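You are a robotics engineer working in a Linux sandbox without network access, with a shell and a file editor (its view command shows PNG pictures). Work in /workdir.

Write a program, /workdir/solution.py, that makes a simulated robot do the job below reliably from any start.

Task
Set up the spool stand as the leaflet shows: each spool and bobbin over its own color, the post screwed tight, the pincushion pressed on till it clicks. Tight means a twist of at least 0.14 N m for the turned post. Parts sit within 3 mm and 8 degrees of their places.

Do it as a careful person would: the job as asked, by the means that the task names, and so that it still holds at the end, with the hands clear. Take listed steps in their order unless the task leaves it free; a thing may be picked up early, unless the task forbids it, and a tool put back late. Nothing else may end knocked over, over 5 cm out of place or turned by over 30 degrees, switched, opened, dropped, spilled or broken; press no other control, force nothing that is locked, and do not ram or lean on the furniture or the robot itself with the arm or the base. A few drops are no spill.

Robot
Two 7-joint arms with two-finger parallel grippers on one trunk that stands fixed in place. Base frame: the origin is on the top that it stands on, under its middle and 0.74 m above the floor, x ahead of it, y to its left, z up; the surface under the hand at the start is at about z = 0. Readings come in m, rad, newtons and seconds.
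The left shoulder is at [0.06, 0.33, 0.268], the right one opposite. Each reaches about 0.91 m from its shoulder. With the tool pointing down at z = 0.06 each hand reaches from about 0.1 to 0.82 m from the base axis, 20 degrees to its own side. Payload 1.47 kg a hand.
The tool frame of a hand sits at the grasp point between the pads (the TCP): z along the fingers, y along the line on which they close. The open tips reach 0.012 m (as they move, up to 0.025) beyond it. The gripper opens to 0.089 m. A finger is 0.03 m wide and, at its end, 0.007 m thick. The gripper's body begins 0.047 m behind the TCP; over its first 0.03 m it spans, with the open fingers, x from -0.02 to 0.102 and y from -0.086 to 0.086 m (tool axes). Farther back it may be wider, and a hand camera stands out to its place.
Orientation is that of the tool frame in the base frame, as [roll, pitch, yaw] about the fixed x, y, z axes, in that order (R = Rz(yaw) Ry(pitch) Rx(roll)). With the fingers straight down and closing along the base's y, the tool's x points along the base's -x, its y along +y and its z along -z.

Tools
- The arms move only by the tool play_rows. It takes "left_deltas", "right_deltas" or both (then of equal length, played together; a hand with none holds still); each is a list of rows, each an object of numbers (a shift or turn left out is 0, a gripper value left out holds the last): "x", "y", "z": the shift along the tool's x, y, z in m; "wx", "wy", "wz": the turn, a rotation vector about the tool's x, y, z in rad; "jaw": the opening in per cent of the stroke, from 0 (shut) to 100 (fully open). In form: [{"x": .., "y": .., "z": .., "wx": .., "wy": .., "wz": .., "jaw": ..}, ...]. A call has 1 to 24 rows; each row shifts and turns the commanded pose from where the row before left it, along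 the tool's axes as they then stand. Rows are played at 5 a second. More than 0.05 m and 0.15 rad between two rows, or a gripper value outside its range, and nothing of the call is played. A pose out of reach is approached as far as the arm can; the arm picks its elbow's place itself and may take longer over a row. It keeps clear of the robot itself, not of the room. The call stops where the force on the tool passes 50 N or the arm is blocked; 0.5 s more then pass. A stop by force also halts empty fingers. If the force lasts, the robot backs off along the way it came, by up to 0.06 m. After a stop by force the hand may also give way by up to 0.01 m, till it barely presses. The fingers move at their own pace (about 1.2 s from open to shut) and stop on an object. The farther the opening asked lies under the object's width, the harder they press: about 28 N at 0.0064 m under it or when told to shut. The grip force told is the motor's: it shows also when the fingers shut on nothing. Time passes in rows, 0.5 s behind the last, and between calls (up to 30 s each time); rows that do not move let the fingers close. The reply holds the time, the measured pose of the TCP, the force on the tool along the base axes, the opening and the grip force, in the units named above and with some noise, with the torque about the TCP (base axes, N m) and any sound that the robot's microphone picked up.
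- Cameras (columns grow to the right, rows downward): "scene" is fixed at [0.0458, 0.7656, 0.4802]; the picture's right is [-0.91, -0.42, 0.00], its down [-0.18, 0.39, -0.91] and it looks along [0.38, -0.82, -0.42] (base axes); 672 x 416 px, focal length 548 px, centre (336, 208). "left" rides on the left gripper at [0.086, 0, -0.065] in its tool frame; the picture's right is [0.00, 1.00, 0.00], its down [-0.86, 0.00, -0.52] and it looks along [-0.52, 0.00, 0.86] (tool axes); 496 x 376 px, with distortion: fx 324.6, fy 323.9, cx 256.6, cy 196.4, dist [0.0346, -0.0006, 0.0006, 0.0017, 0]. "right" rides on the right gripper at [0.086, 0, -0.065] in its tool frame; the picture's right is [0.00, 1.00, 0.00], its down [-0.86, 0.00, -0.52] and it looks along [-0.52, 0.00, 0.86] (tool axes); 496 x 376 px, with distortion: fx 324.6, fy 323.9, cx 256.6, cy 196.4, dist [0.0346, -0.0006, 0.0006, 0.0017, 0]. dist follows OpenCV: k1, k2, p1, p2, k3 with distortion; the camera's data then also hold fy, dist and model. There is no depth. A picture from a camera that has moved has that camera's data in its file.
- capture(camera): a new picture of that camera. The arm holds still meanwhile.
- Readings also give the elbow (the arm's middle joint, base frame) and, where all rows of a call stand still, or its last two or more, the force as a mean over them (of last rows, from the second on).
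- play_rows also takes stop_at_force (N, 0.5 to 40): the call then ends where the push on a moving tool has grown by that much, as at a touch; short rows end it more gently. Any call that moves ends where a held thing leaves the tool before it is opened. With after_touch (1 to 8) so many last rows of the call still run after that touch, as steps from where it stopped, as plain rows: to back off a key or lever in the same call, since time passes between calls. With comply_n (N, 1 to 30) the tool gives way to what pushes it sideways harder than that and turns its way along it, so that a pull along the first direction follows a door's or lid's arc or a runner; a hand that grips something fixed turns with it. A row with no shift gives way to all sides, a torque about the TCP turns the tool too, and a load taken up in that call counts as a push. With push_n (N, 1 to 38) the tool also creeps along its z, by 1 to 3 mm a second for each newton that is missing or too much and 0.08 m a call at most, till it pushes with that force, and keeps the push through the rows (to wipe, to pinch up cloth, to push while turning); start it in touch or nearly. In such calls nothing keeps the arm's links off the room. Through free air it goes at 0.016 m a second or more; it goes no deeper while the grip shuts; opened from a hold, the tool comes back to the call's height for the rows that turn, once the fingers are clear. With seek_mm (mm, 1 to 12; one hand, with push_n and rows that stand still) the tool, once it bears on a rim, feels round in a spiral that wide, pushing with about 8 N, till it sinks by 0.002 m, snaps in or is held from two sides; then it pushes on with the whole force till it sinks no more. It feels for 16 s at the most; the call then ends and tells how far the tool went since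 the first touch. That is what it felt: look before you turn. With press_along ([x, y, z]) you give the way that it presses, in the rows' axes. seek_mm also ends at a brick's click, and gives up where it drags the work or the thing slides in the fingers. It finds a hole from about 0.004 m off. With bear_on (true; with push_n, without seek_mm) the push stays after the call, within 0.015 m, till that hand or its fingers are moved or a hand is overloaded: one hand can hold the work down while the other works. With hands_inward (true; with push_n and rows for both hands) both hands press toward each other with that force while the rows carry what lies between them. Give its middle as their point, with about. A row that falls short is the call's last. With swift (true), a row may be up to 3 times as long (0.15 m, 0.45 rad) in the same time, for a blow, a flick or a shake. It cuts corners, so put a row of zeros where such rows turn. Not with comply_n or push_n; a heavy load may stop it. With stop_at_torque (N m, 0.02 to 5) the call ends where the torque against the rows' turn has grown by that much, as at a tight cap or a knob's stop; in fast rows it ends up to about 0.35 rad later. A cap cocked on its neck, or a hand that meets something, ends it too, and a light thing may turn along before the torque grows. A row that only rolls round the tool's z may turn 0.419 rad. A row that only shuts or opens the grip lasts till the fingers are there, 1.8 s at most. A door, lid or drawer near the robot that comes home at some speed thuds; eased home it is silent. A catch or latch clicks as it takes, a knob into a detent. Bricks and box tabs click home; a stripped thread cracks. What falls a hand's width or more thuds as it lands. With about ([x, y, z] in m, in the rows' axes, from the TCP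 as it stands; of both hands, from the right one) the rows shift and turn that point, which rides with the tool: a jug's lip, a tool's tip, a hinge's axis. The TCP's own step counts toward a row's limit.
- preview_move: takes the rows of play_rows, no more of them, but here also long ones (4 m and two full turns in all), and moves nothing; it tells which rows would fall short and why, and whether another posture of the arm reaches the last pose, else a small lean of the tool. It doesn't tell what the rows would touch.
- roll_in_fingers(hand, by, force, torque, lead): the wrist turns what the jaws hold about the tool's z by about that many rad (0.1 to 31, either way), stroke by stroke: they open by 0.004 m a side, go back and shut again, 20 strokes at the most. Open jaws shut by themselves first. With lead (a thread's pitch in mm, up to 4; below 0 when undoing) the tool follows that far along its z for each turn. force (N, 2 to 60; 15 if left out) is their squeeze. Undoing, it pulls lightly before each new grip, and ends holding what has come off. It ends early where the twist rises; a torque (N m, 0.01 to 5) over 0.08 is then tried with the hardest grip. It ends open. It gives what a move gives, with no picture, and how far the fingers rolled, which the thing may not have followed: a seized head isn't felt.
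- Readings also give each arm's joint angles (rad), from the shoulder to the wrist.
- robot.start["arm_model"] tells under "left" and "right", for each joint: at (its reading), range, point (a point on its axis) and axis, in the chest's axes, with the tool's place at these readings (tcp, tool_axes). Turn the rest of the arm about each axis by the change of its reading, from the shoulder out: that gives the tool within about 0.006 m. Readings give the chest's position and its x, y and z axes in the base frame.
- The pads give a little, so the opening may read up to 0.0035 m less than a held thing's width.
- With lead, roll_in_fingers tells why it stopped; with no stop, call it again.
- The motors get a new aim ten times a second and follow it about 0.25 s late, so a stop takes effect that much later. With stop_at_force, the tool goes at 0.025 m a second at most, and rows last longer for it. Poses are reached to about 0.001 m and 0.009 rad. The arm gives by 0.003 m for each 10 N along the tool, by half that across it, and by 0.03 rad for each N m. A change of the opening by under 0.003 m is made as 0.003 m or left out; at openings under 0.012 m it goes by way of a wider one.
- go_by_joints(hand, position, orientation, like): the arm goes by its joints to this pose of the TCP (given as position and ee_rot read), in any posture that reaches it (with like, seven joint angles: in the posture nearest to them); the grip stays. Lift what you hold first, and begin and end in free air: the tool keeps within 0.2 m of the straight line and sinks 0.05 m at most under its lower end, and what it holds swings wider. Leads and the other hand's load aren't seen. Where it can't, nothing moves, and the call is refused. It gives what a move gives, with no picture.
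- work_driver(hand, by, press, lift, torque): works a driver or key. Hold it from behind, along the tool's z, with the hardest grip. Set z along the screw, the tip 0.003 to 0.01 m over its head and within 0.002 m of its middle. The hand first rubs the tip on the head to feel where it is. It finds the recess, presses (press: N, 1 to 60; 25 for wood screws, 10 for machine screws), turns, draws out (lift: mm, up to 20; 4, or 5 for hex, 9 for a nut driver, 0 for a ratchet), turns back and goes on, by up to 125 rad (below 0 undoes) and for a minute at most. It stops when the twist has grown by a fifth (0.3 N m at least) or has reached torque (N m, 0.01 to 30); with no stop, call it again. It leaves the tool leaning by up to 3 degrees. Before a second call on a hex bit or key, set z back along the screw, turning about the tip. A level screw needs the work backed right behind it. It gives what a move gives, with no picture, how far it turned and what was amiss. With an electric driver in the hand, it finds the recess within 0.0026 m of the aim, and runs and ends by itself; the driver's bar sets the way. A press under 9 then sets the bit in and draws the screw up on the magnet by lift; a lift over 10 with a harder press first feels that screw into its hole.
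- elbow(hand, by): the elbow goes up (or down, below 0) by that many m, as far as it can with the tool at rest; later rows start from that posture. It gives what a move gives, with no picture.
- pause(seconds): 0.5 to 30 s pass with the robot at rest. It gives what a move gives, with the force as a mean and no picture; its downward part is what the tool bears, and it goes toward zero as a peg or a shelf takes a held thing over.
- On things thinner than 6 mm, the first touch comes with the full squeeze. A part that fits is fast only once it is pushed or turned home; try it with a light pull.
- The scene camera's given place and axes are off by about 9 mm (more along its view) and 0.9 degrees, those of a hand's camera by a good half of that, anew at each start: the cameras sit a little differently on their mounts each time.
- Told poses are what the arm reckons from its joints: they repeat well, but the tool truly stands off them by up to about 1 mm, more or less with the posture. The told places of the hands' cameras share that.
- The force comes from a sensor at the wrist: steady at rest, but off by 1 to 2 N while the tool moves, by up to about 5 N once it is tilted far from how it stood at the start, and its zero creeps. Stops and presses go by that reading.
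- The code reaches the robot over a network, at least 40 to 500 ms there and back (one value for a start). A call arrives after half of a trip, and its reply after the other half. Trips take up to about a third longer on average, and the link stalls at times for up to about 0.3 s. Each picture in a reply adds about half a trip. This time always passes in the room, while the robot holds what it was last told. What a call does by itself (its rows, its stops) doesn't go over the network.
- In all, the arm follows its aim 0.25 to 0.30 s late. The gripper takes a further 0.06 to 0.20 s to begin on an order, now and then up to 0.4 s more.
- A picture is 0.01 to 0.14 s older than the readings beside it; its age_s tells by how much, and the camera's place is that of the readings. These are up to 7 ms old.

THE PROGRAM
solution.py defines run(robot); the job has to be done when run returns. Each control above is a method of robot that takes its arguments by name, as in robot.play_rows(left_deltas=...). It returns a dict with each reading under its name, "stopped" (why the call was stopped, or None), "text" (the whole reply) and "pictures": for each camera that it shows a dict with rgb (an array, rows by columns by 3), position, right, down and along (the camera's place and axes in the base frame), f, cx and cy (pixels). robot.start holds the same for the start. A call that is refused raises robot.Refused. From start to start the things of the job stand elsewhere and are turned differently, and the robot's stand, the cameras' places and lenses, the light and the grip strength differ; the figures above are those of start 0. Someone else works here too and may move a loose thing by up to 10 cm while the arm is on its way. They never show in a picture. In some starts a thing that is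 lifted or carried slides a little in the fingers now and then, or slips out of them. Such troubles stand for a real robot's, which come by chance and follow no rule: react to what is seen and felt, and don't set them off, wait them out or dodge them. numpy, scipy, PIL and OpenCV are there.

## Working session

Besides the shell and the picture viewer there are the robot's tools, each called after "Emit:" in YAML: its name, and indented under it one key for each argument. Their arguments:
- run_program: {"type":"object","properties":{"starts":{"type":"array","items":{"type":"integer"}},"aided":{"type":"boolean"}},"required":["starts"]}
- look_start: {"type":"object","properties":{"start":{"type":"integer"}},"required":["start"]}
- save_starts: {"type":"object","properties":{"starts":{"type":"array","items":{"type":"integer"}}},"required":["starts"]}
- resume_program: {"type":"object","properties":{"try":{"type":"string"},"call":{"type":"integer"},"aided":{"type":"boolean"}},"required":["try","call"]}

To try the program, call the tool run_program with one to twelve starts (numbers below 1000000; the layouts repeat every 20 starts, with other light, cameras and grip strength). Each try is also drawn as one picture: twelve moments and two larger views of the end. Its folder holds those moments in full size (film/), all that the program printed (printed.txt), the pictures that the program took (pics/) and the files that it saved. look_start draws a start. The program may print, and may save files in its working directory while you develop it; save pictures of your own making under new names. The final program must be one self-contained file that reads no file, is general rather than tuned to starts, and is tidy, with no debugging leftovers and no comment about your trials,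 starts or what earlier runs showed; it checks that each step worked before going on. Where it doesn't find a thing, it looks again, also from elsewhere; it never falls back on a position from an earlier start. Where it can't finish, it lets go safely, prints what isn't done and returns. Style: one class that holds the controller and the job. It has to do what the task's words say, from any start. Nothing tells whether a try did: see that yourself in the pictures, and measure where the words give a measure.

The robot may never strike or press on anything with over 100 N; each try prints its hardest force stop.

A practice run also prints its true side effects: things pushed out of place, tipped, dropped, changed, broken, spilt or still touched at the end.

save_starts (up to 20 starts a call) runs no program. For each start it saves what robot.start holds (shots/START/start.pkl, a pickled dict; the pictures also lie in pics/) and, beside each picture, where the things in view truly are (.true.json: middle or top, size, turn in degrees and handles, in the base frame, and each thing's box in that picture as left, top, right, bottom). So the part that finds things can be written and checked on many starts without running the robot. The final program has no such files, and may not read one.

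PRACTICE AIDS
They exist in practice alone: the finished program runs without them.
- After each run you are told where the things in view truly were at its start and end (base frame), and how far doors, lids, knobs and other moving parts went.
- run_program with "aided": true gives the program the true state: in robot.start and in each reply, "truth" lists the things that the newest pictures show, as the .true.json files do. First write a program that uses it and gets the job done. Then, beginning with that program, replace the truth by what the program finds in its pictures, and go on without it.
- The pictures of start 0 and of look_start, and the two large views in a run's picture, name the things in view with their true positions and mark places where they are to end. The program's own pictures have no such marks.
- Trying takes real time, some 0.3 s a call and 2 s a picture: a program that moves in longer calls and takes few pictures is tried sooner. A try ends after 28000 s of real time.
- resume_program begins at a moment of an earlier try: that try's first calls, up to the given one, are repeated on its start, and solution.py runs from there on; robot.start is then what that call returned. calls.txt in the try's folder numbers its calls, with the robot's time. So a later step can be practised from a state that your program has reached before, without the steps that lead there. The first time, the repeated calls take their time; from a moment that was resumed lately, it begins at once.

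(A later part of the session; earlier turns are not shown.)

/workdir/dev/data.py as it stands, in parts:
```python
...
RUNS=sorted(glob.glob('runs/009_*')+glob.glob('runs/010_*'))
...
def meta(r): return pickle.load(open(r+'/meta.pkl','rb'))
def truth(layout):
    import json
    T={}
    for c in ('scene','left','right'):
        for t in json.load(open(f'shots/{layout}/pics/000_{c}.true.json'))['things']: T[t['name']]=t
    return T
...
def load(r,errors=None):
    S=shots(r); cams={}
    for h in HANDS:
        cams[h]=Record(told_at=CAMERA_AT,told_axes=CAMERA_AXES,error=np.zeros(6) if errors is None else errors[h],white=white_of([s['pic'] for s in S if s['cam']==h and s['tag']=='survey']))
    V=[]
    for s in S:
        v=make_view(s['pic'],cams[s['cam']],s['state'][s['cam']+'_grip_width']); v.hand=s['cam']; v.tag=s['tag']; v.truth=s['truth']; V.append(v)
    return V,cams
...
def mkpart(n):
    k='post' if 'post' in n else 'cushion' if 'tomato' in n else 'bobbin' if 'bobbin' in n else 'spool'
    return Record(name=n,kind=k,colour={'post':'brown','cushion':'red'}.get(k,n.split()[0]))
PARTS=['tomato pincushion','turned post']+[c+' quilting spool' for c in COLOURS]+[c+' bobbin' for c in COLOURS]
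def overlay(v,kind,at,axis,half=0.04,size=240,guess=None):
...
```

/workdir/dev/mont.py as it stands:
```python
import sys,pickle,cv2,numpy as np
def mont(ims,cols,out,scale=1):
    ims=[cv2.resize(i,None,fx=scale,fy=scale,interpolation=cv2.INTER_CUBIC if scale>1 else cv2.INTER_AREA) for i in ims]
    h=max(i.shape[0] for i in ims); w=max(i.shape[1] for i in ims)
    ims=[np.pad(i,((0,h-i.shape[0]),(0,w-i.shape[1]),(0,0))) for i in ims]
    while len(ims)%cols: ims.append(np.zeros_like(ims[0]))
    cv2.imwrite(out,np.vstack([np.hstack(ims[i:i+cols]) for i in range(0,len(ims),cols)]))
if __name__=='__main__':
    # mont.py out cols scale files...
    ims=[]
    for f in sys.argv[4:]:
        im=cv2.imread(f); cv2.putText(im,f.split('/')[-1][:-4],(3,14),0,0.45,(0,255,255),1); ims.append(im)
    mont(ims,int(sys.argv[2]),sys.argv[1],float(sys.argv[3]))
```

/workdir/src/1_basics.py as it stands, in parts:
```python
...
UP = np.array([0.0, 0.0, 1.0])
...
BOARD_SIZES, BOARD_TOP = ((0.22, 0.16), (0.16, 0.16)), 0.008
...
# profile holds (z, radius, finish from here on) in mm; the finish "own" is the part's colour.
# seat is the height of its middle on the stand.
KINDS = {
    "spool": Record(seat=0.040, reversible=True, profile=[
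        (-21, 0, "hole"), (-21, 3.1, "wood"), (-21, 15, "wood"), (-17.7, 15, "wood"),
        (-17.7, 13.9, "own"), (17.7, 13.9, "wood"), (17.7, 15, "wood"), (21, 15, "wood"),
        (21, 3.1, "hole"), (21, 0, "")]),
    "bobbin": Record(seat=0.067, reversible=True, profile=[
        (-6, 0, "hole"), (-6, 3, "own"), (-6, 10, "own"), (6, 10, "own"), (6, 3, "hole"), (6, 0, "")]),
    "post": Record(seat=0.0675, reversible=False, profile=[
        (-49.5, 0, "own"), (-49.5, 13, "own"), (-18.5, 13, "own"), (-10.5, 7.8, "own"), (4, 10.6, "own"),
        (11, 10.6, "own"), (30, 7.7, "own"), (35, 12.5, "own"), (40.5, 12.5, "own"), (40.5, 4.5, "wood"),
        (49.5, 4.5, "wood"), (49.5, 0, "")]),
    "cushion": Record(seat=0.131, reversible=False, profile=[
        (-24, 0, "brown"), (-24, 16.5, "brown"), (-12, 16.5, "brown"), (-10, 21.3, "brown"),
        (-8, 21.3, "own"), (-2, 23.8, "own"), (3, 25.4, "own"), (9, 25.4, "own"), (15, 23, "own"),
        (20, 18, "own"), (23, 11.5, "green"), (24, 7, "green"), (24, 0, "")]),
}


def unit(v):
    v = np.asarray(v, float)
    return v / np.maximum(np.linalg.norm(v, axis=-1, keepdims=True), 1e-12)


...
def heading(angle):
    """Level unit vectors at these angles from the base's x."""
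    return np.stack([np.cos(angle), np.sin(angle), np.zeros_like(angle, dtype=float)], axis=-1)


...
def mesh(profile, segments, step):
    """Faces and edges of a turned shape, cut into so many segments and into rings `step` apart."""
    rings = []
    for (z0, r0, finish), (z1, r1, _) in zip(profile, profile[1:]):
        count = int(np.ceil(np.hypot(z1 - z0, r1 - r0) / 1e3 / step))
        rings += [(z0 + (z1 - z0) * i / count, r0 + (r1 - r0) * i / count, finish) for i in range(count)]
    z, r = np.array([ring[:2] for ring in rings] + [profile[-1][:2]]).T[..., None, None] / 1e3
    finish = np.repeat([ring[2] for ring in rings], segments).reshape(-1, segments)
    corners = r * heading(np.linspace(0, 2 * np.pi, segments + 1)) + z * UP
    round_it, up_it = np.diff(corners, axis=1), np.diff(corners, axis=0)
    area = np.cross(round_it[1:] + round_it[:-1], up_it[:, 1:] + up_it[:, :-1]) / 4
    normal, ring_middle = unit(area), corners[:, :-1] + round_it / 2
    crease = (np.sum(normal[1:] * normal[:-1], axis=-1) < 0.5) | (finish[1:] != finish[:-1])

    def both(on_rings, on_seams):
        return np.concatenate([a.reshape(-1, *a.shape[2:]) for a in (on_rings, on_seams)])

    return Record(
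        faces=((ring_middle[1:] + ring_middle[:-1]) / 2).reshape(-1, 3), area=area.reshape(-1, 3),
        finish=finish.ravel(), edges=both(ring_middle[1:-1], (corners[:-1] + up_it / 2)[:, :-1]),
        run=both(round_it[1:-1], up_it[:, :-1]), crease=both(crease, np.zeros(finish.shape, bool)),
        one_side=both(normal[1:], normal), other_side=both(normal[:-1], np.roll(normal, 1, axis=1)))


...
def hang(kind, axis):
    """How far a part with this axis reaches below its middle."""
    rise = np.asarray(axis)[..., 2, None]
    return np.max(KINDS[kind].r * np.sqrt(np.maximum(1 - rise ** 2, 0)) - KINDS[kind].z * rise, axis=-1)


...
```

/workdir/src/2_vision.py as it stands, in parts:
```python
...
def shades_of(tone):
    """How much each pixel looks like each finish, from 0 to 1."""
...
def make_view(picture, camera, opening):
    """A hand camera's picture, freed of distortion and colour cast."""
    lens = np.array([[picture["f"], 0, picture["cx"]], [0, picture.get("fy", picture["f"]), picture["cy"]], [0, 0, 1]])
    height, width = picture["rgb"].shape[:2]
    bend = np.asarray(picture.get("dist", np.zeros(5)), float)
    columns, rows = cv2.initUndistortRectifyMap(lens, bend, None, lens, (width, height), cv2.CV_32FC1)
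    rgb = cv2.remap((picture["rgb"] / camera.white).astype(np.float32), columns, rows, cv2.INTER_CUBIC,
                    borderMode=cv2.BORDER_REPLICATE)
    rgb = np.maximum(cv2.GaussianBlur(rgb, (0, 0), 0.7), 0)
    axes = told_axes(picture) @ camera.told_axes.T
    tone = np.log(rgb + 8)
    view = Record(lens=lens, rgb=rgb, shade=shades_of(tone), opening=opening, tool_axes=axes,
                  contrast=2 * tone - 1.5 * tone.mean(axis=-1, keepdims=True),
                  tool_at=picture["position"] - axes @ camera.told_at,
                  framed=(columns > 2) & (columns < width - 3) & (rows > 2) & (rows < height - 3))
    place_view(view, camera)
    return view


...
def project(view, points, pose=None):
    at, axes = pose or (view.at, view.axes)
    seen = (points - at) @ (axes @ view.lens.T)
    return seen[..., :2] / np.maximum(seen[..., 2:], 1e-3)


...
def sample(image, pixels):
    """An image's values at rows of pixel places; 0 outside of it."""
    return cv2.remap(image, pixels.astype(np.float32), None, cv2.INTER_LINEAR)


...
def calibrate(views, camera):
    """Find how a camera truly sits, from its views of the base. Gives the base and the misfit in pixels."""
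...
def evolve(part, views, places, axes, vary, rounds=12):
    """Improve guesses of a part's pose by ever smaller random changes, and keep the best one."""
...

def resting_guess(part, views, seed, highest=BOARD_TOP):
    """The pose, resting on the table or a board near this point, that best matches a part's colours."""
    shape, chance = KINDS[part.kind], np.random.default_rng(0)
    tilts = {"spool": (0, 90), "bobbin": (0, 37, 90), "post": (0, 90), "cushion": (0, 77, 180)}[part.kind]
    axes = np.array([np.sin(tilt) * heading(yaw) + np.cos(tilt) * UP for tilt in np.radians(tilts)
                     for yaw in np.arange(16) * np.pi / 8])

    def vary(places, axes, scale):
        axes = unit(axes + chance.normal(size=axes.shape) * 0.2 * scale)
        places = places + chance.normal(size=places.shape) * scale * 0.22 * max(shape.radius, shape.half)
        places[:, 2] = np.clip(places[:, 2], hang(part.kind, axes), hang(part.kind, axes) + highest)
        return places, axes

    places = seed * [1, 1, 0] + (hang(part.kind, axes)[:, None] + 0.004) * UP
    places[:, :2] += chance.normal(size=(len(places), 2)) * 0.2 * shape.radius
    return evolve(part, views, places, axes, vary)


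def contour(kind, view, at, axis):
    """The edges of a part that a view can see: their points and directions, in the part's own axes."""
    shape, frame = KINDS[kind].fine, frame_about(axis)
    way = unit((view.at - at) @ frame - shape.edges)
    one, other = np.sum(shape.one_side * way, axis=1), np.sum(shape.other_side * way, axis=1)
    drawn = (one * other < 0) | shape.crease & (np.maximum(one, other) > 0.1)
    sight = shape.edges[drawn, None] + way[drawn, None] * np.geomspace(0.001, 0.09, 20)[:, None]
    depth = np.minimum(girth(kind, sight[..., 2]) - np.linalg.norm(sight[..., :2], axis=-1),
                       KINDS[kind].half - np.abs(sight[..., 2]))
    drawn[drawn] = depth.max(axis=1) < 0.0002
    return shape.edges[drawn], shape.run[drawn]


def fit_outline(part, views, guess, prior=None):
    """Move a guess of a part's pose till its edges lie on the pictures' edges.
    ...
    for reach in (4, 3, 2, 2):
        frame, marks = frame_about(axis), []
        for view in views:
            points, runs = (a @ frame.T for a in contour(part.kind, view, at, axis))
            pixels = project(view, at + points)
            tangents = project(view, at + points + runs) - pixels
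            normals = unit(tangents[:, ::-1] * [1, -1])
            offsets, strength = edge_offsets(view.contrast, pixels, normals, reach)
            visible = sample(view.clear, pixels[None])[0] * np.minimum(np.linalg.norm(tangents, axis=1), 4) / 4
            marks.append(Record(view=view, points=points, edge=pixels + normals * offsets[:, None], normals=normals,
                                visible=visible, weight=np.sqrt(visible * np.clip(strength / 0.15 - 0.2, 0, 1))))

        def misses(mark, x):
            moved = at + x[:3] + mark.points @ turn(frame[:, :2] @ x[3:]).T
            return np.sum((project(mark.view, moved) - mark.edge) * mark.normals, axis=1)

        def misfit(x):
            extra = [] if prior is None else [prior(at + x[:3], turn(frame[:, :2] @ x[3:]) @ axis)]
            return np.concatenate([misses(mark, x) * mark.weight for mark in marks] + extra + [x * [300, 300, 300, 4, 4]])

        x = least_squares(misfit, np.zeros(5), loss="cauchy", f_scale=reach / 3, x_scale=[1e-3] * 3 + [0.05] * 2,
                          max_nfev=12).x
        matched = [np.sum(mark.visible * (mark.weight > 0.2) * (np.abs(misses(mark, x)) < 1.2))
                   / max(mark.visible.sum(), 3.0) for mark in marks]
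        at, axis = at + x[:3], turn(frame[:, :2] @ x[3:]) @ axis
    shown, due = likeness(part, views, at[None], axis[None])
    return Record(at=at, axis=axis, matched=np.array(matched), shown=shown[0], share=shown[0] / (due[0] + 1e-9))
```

View /workdir/v/k_bobbin.png

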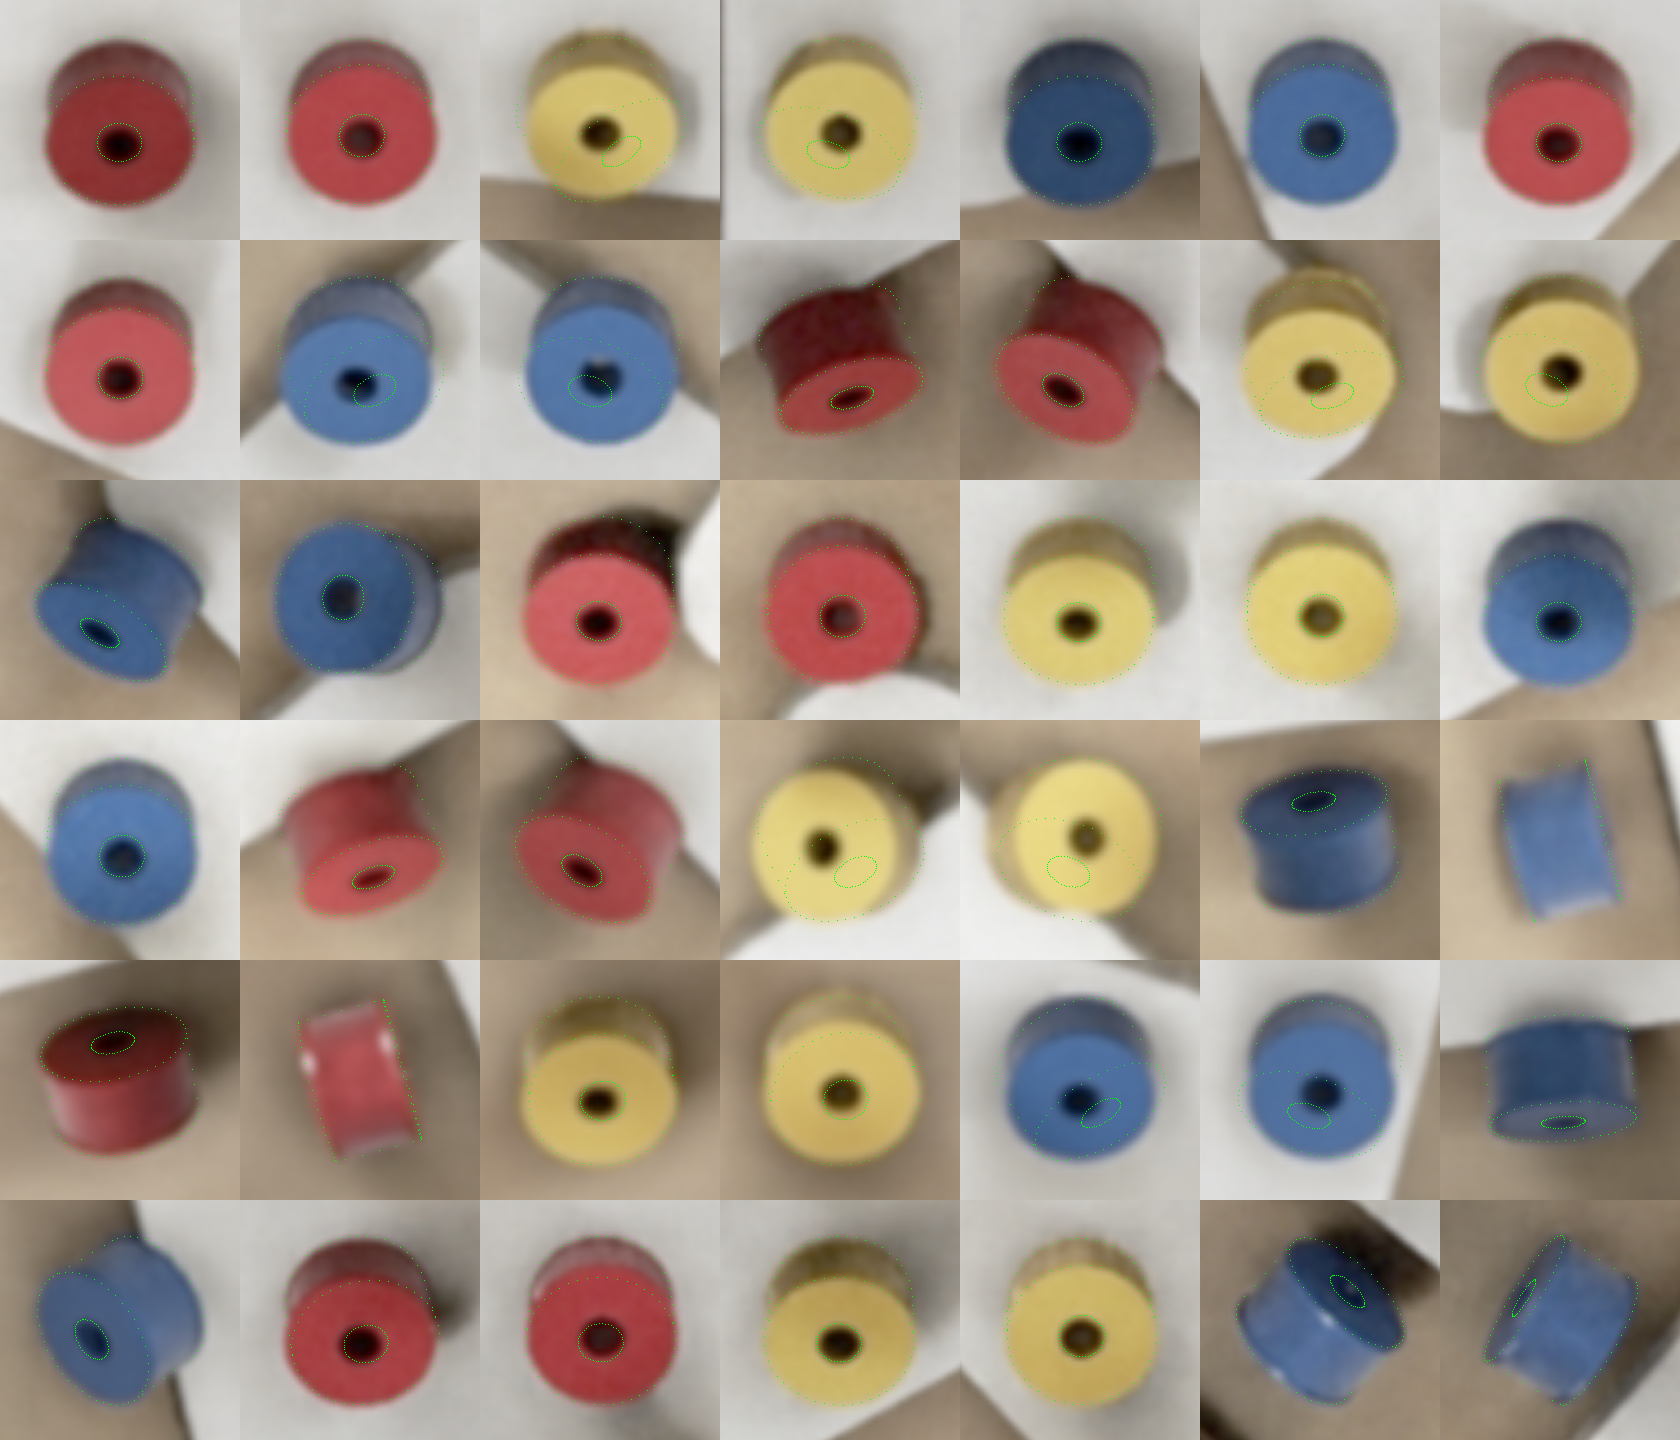

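View /workdir/v/k_post.png

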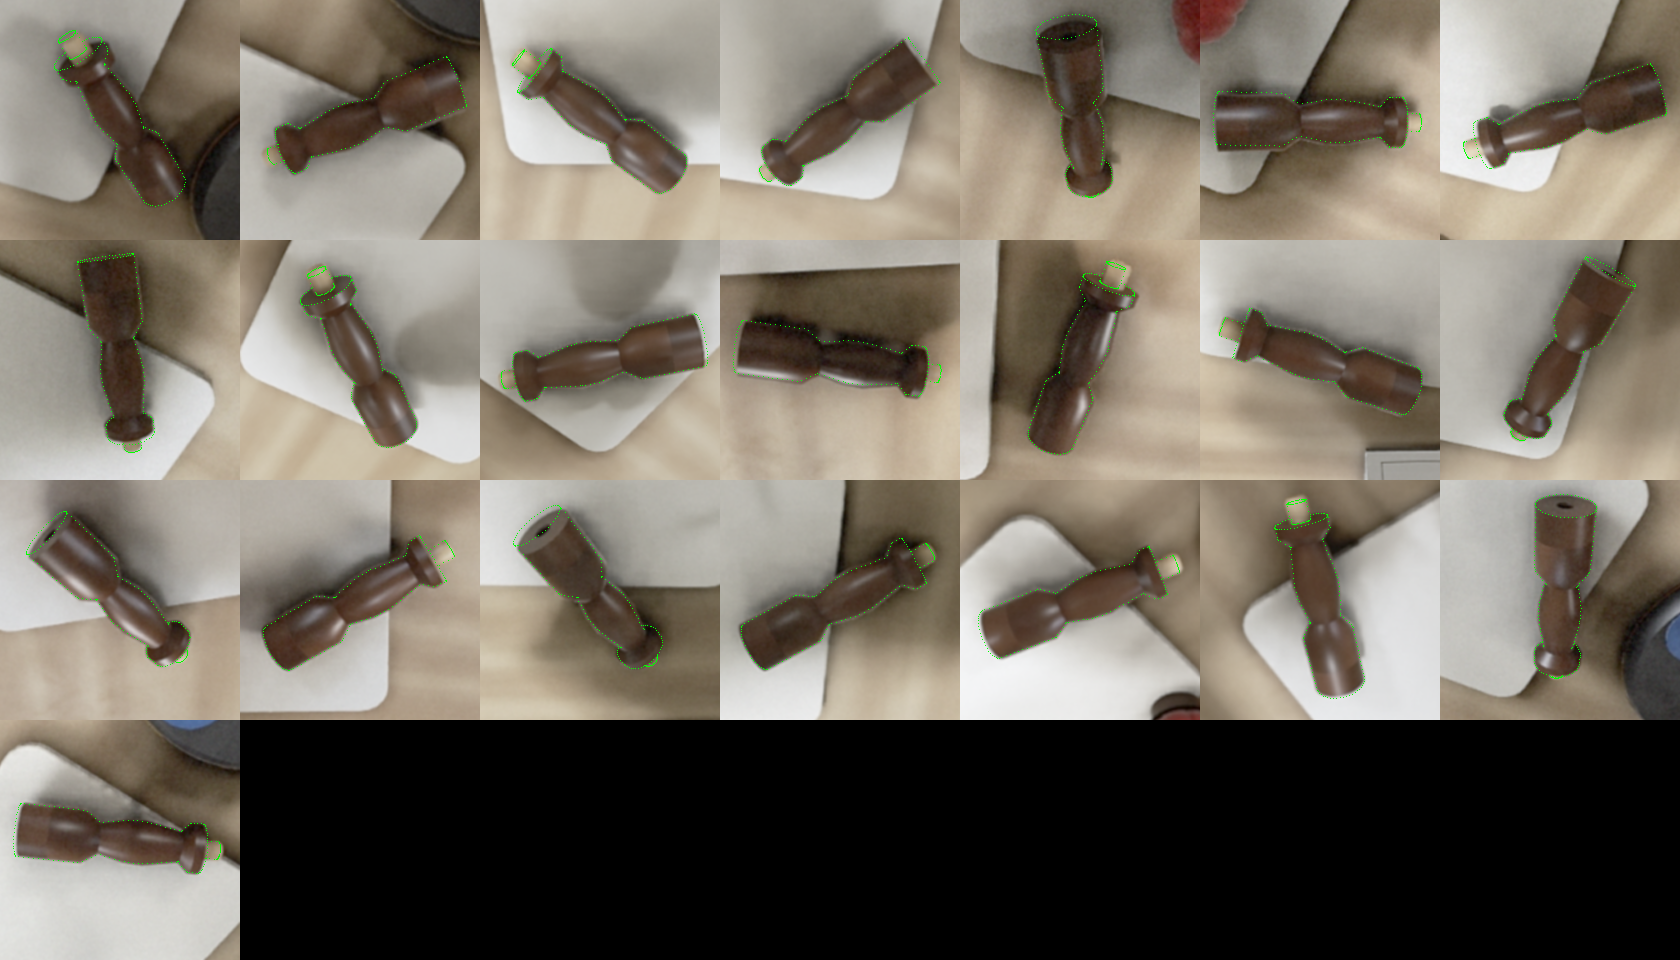

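View /workdir/v/k_cushion.png

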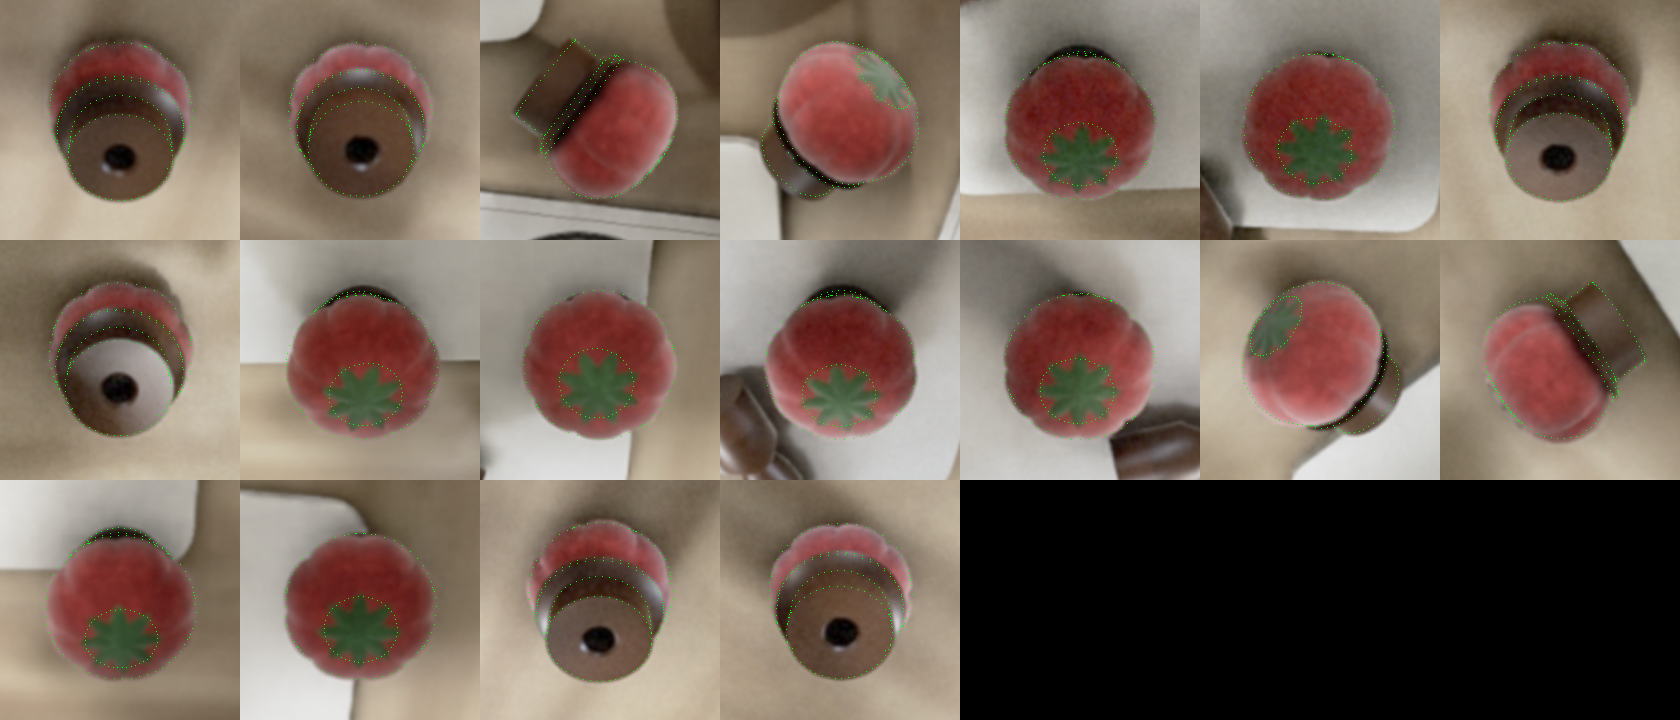

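```bash
cd /workdir && python - <<'E'
s=open('src/2_vision.py').read()
s=s.replace("""                  contrast=2 * tone - 1.5 * tone.mean(axis=-1, keepdims=True),
""","""                  contrast=2 * rgb - 1.4 * rgb.mean(axis=-1, keepdims=True),
""").replace("    tone = np.log(rgb + 8)\n","").replace("shade=shades_of(tone)","shade=shades_of(np.log(rgb + 8))")
s=s.replace("""            visible = sample(view.clear""","""            strength /= sample(view.rgb, pixels[None])[0].mean(axis=1) + 15
            visible = sample(view.clear""")
a=s.index("def resting_guess"); b=s.index("def contour")
s=s[:a]+'''def resting_guess(part, views, seed, tilt, highest):
    """The pose of about this tilt, resting near `seed` and at most so high, that best matches a part's colours."""
    shape, chance = KINDS[part.kind], np.random.default_rng(0)
    axes = np.sin(tilt) * heading(np.arange(32) * np.pi / 16) + np.cos(tilt) * UP
    sway = 0.2 * (np.sin(tilt) > 0.1)

    def vary(places, axes, scale):
        axes = unit(axes + chance.normal(size=axes.shape) * scale * sway * [1, 1, 0.4])
        places = places + chance.normal(size=places.shape) * scale * 0.22 * max(shape.radius, shape.half)
        places[:, 2] = np.clip(places[:, 2], hang(part.kind, axes), hang(part.kind, axes) + highest)
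        return places, axes

    return evolve(part, views, *vary(np.tile(seed, (len(axes), 1)), axes, 1.0), vary)


def measure_part(part, views, seed, highest=BOARD_TOP):
    """The pose of a part that rests near `seed`: the best fit from each way that it can lie."""
    def resting(at, axis):
        low = at[2] - hang(part.kind, axis)
        return [(low - np.clip(low, 0, highest)) / 0.0002]

    guesses = [resting_guess(part, views, seed, tilt, highest) for tilt in np.radians(KINDS[part.kind].tilts)]
    fits = [fit_outline(part, views, guess, resting) for guess in guesses
            if guess.shown > max(other.shown for other in guesses) * 0.6]
    return max(fits, key=lambda fit: fit.matched.mean() + 0.3 * fit.share, default=None)


'''+s[b:]
open('src/2_vision.py','w').write(s)
s=open('src/1_basics.py').read()
s=s.replace('seat=0.040, reversible=True,','seat=0.040, reversible=True, tilts=(0, 18, 90),').replace('seat=0.067, reversible=True,','seat=0.067, reversible=True, tilts=(0, 37, 90),').replace('seat=0.0675, reversible=False,','seat=0.0675, reversible=False, tilts=(0, 83, 97),').replace('seat=0.131, reversible=False,','seat=0.131, reversible=False, tilts=(0, 77, 180),')
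s=s.replace("""    crease = (np.sum(normal[1:] * normal[:-1], axis=-1) < 0.5) | (finish[1:] != finish[:-1])
""","""    crease = (np.sum(normal[1:] * normal[:-1], axis=-1) < 0.5) | (finish[1:] != finish[:-1]) & (finish[1:] != "green")
""")
s=s.replace('(-24, 0, "brown"), (-24, 16.5, "brown")','(-24, 0, "hole"), (-24, 5, "brown"), (-24, 16.5, "brown")').replace('(-49.5, 0, "own"), (-49.5, 13','(-49.5, 0, "hole"), (-49.5, 3.2, "own"), (-49.5, 13')
s=s.replace("# seat is the height of its middle on the stand.","# seat is the height of its middle on the stand; tilts are the ways it can lie, in degrees.")
open('src/1_basics.py','w').write(s)
E
cat > dev/t6.py <<'E'
exec(open('dev/data.py').read())
ERR=pickle.load(open('v/err.pkl','rb')); ims={}; avg={}; E={}
for r in RUNS:
    V,c=load(r,ERR[r]); T=meta(r)['T']
    b=calibrate([v for v in V if v.hand=='left' and v.tag=='cal'],c['left'])[0]; off={'left':(b.at-T['spool stand base']['centre'])*[1,1,0],'right':0}
    for n in PARTS:
        vs=[v for v in V if v.tag==n]
        if len(vs)<2: continue
        p=mkpart(n); tr=vs[-1].truth[n]; t=time.time()
        f=measure_part(p,vs,np.array(tr['centre'])+[0.003,-0.003,0])
        tilt=lambda a: np.degrees(np.arccos(abs(a[2]) if KINDS[p.kind].reversible else a[2]))
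        e=(f.at-tr['centre'])*1e3; te=tilt(f.axis)-tr['tilt']; E.setdefault(p.kind,[]).append([*e,te,f.share,f.matched.min()])
        if np.abs(e).max()>1.9 or abs(te)>3.5 or f.matched.min()<0.45: print(r[-2:],n[:12].ljust(12),'tilt',tr['tilt'],'| f',np.round(e,1),'%.1f %.2f'%(tilt(f.axis),f.share),np.round(f.matched,2),'%.1f'%(time.time()-t))
        ims.setdefault(p.kind,[]).extend(overlay(v,p.kind,f.at,f.axis,1.5*max(KINDS[p.kind].half,KINDS[p.kind].radius)*(0.8 if p.kind=='post' else 1.1)) for v in vs)
        for v in vs:
            way=unit(v.at-f.at)
            if abs(way@f.axis)<{'post':0.3,'cushion':0.5}.get(p.kind,0.35):
                side=unit(np.cross(way,f.axis)); H=KINDS[p.kind].half+0.006; R=KINDS[p.kind].radius+0.005
                Z,X=np.meshgrid(np.arange(-H,H,0.0001),np.arange(-R,R,0.0001)); im=sample(v.contrast,project(v,f.at+Z[...,None]*f.axis+X[...,None]*side))
                im=cv2.GaussianBlur(im,(0,0),2); g=np.sqrt((cv2.Sobel(im,-1,1,0)**2+cv2.Sobel(im,-1,0,1)**2).sum(-1)); g/=np.quantile(g,0.98); avg.setdefault(p.kind,[]).append(np.minimum(g,1.2))
for k in ims: mont(ims[k][:42],7,'v/k_%s.png'%k,1); print(k,'mean',np.round(np.mean(E[k],0),2),'sd',np.round(np.std(E[k],0),2),'min',np.round(np.min(E[k],0)[4:],2))
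out=[]
for k in avg:
    g=np.mean(avg[k],0); g=(g+g[::-1])/2; im=cv2.cvtColor((np.clip(g/g.max(),0,1)*255).astype(np.uint8),cv2.COLOR_GRAY2BGR); H=KINDS[k].half+0.006; R=KINDS[k].radius+0.005
    P=np.c_[(KINDS[k].z+H)*1e4,(R-KINDS[k].r)*1e4].round().astype(np.int32); cv2.polylines(im,[P],False,(0,255,0),1)
    for z in np.arange(-50,51,5):
        for r_ in range(0,31,5): cv2.circle(im,(int(round(z*10+H*1e4)),int(round(R*1e4+r_*10))),2 if z%10==0 else 1,(0,0,255),-1)
    out.append(im); print(k,len(avg[k]))
mont(out,2,'v/a.png',0.9)
E
python dev/t6.py
```

```text
22 tomato pincu tilt 0 | f [1.2 0.5 1.4] 5.5 0.77 [0.67 0.66] 0.4
25 red quilting tilt 90 | f [1.  0.4 0.4] 89.6 0.97 [0.59 0.45] 0.4
26 turned post  tilt 90 | f [ 2.1 -1.8  0.1] 89.3 0.78 [0.89 0.86] 0.7
26 yellow bobbi tilt 36 | f [-2.7  1.1 -0.2] 16.9 0.97 [0.33 0.54] 0.3
31 tomato pincu tilt 0 | f [ 0.1 -1.6  2.4] 3.4 0.68 [0.77 0.73] 0.4
33 turned post  tilt 98 | f [-1.2 -2.7 -2.2] 95.1 0.71 [0.61 0.8 ] 0.7
33 yellow quilt tilt 17 | f [-6.5  2.2  8.1] 25.6 0.73 [0.29 0.1 ] 0.4
cushion mean [0.24 0.13 0.99 1.14 0.74 0.63] sd [0.64 0.97 0.61 2.26 0.08 0.07] min [0.53 0.56]
post mean [-0.25 -0.18  0.02 -0.69  0.68  0.71] sd [1.12 1.61 0.86 1.43 0.13 0.1 ] min [0.45 0.55]
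spool mean [-0.44  0.42  0.28  0.67  0.61  0.6 ] sd [1.31 0.49 1.47 1.52 0.16 0.1 ] min [0.34 0.1 ]
bobbin mean [-0.18  0.48 -0.45  0.01  0.96  0.85] sd [0.9  0.4  0.51 3.91 0.04 0.13] min [0.83 0.33]
post 11
spool 4
cushion 2
bobbin 4
```

View /workdir/v/a.png

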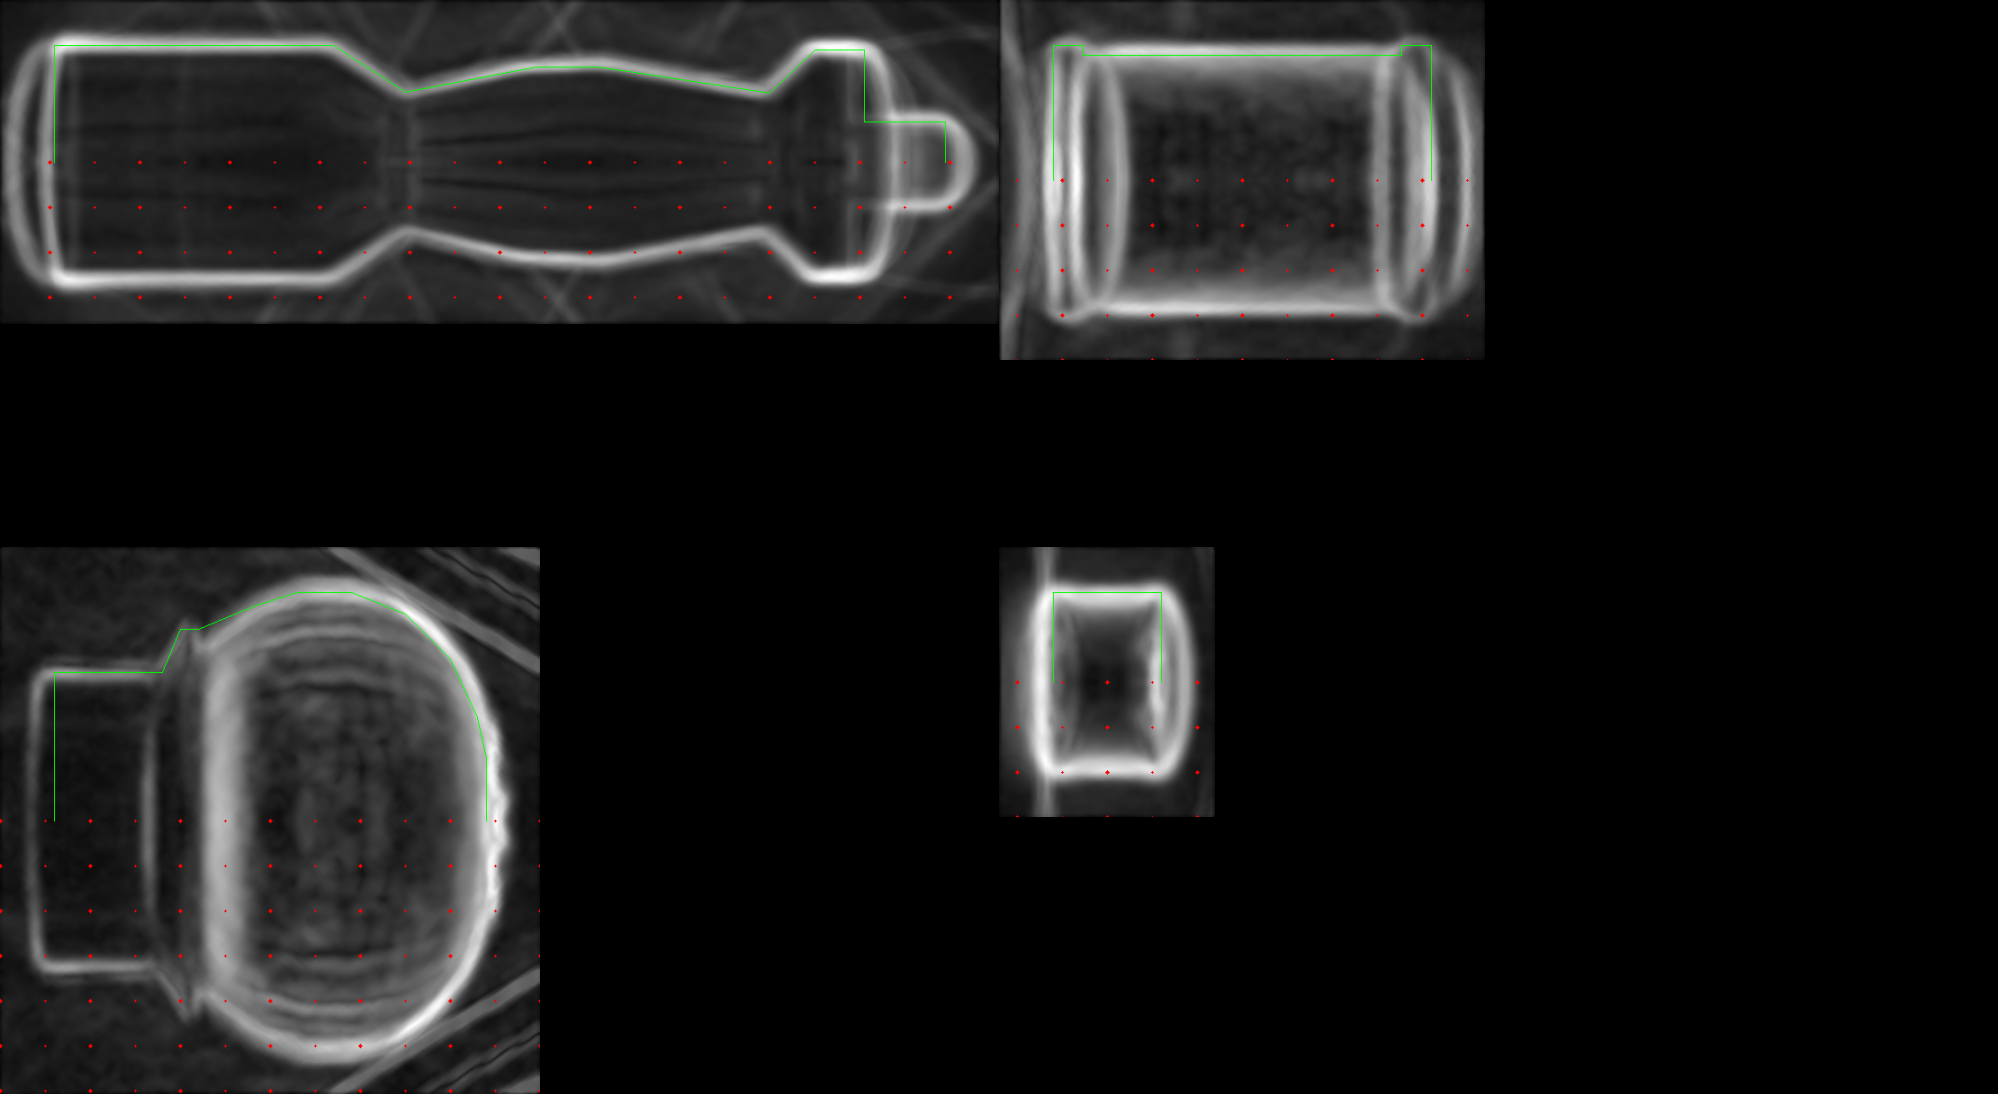

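```bash
cd /workdir && python - <<'E'
s=open('src/1_basics.py').read()
a=s.index('KINDS = {'); b=s.index('def unit')
s=s[:a]+'''KINDS = {
    "spool": Record(seat=0.040, reversible=True, tilts=(0, 18, 90), profile=[
        (-21, 0, "hole"), (-21, 3.1, "wood"), (-21, 15, "wood"), (-17.7, 15, "wood"), (-17.7, 14.2, "own"),
        (17.7, 14.2, "wood"), (17.7, 15, "wood"), (21, 15, "wood"), (21, 3.1, "hole"), (21, 0, "")]),
    "bobbin": Record(seat=0.067, reversible=True, tilts=(0, 37, 90), profile=[
        (-6, 0, "hole"), (-6, 2.8, "own"), (-6, 10, "own"), (-4, 9.5, "own"), (4, 9.5, "own"), (6, 10, "own"),
        (6, 2.8, "hole"), (6, 0, "")]),
    "post": Record(seat=0.0675, reversible=False, tilts=(0, 83, 97), profile=[
        (-49.5, 0, "hole"), (-49.5, 3.2, "own"), (-49.5, 13, "own"), (-19, 13, "own"), (-10.8, 7.8, "own"),
        (1, 10.4, "own"), (11, 10.9, "own"), (29, 7.8, "own"), (34, 12.6, "own"), (41, 12.6, "own"),
        (41, 4.8, "wood"), (49.5, 4.8, "wood"), (49.5, 0, "")]),
    "cushion": Record(seat=0.131, reversible=False, tilts=(0, 77, 180), profile=[
        (-24, 0, "hole"), (-24, 5, "brown"), (-24, 16.3, "brown"), (-12.5, 16.3, "brown"), (-9, 21.5, "brown"),
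        (-7.5, 19.5, "own"), (-2, 23.5, "own"), (3, 25.4, "own"), (9, 25.5, "own"), (15, 23.2, "own"),
        (20, 18.2, "own"), (23, 11.5, "green"), (24, 7, "green"), (24, 0, "")]),
}


'''+s[b:]
open('src/1_basics.py','w').write(s)
s=open('src/2_vision.py').read()
s=s.replace('''    fits = [fit_outline(part, views, guess, resting) for guess in guesses
            if guess.shown > max(other.shown for other in guesses) * 0.6]
    return max(fits, key=lambda fit: fit.matched.mean() + 0.3 * fit.share, default=None)
''','''    most = max(guess.shown for guess in guesses)
    return best_fit(part, views, [guess for guess in guesses if guess.shown >= min(most, 0.6 * most)], resting)


def best_fit(part, views, guesses, prior, hops=10):
    """The best outline fit from these guesses, tried again from poses round about it."""
    chance = np.random.default_rng(0)
    best = max((fit_outline(part, views, guess, prior) for guess in guesses), key=lambda fit: fit.merit)
    for _ in range(hops):
        hop = Record(at=best.at + chance.normal(size=3) * 0.13 * KINDS[part.kind].radius,
                     axis=unit(best.axis + chance.normal(size=3) * min(0.003 / KINDS[part.kind].half, 0.3)))
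        best = max(best, fit_outline(part, views, hop, prior), key=lambda fit: fit.merit)
    return best
''')
s=s.replace('''    return Record(at=at, axis=axis, matched=np.array(matched), shown=shown[0], share=shown[0] / (due[0] + 1e-9))''','''    share = shown[0] / (due[0] + 1e-9)
    return Record(at=at, axis=axis, matched=np.array(matched), share=share, merit=np.mean(matched) + 0.25 * share)''')
s=s.replace('''        matched = [np.sum(mark.visible * (mark.weight > 0.2) * (np.abs(misses(mark, x)) < 1.2))''','''        matched = [np.sum(mark.weight ** 2 / (1 + (misses(mark, x) / 1.2) ** 4))''')
open('src/2_vision.py','w').write(s)
E
sed -i "s/E.setdefault(p.kind,\[\]).append(\[\*e,te,f.share,f.matched.min()\])/E.setdefault(p.kind,[]).append([*e,te,f.share,f.matched.min(),e@f.axis])/" dev/t6.py; python dev/t6.py
```

```text
24 turned post  tilt 85 | f [ 1.4  2.  -0.5] 83.5 0.79 [0.68 0.66] 1.1
28 tomato pincu tilt 77 | f [-0.2  0.5  0.9] 72.0 0.76 [0.74 0.67] 0.7
22 turned post  tilt 98 | f [-0.2  2.6  0.1] 96.2 0.55 [0.68 0.66] 1.0
25 red quilting tilt 90 | f [ 2.2 -0.2 -1.6] 86.2 0.81 [0.54 0.44] 0.8
31 tomato pincu tilt 0 | f [ 0.1 -1.5  2. ] 2.9 0.54 [0.74 0.72] 0.8
cushion mean [0.14 0.1  1.13 0.19 0.63 0.63 0.06] sd [0.59 0.89 0.38 2.78 0.12 0.08 1.16] min [ 0.41  0.51 -1.51]
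post mean [-0.11  0.18  0.26  0.44  0.64  0.73 -0.79] sd [0.85 1.32 0.63 1.2  0.13 0.07 1.05] min [ 0.43  0.59 -2.46]
spool mean [-0.13  0.46 -0.01  0.81  0.62  0.57 -0.09] sd [0.85 0.47 0.51 1.31 0.16 0.05 0.39] min [ 0.37  0.44 -0.92]
bobbin mean [-0.15  0.45 -0.4   0.64  0.93  0.85 -0.32] sd [0.79 0.4  0.52 1.48 0.04 0.07 0.59] min [ 0.84  0.7  -1.45]
post 13
spool 4
cushion 2
bobbin 4
```

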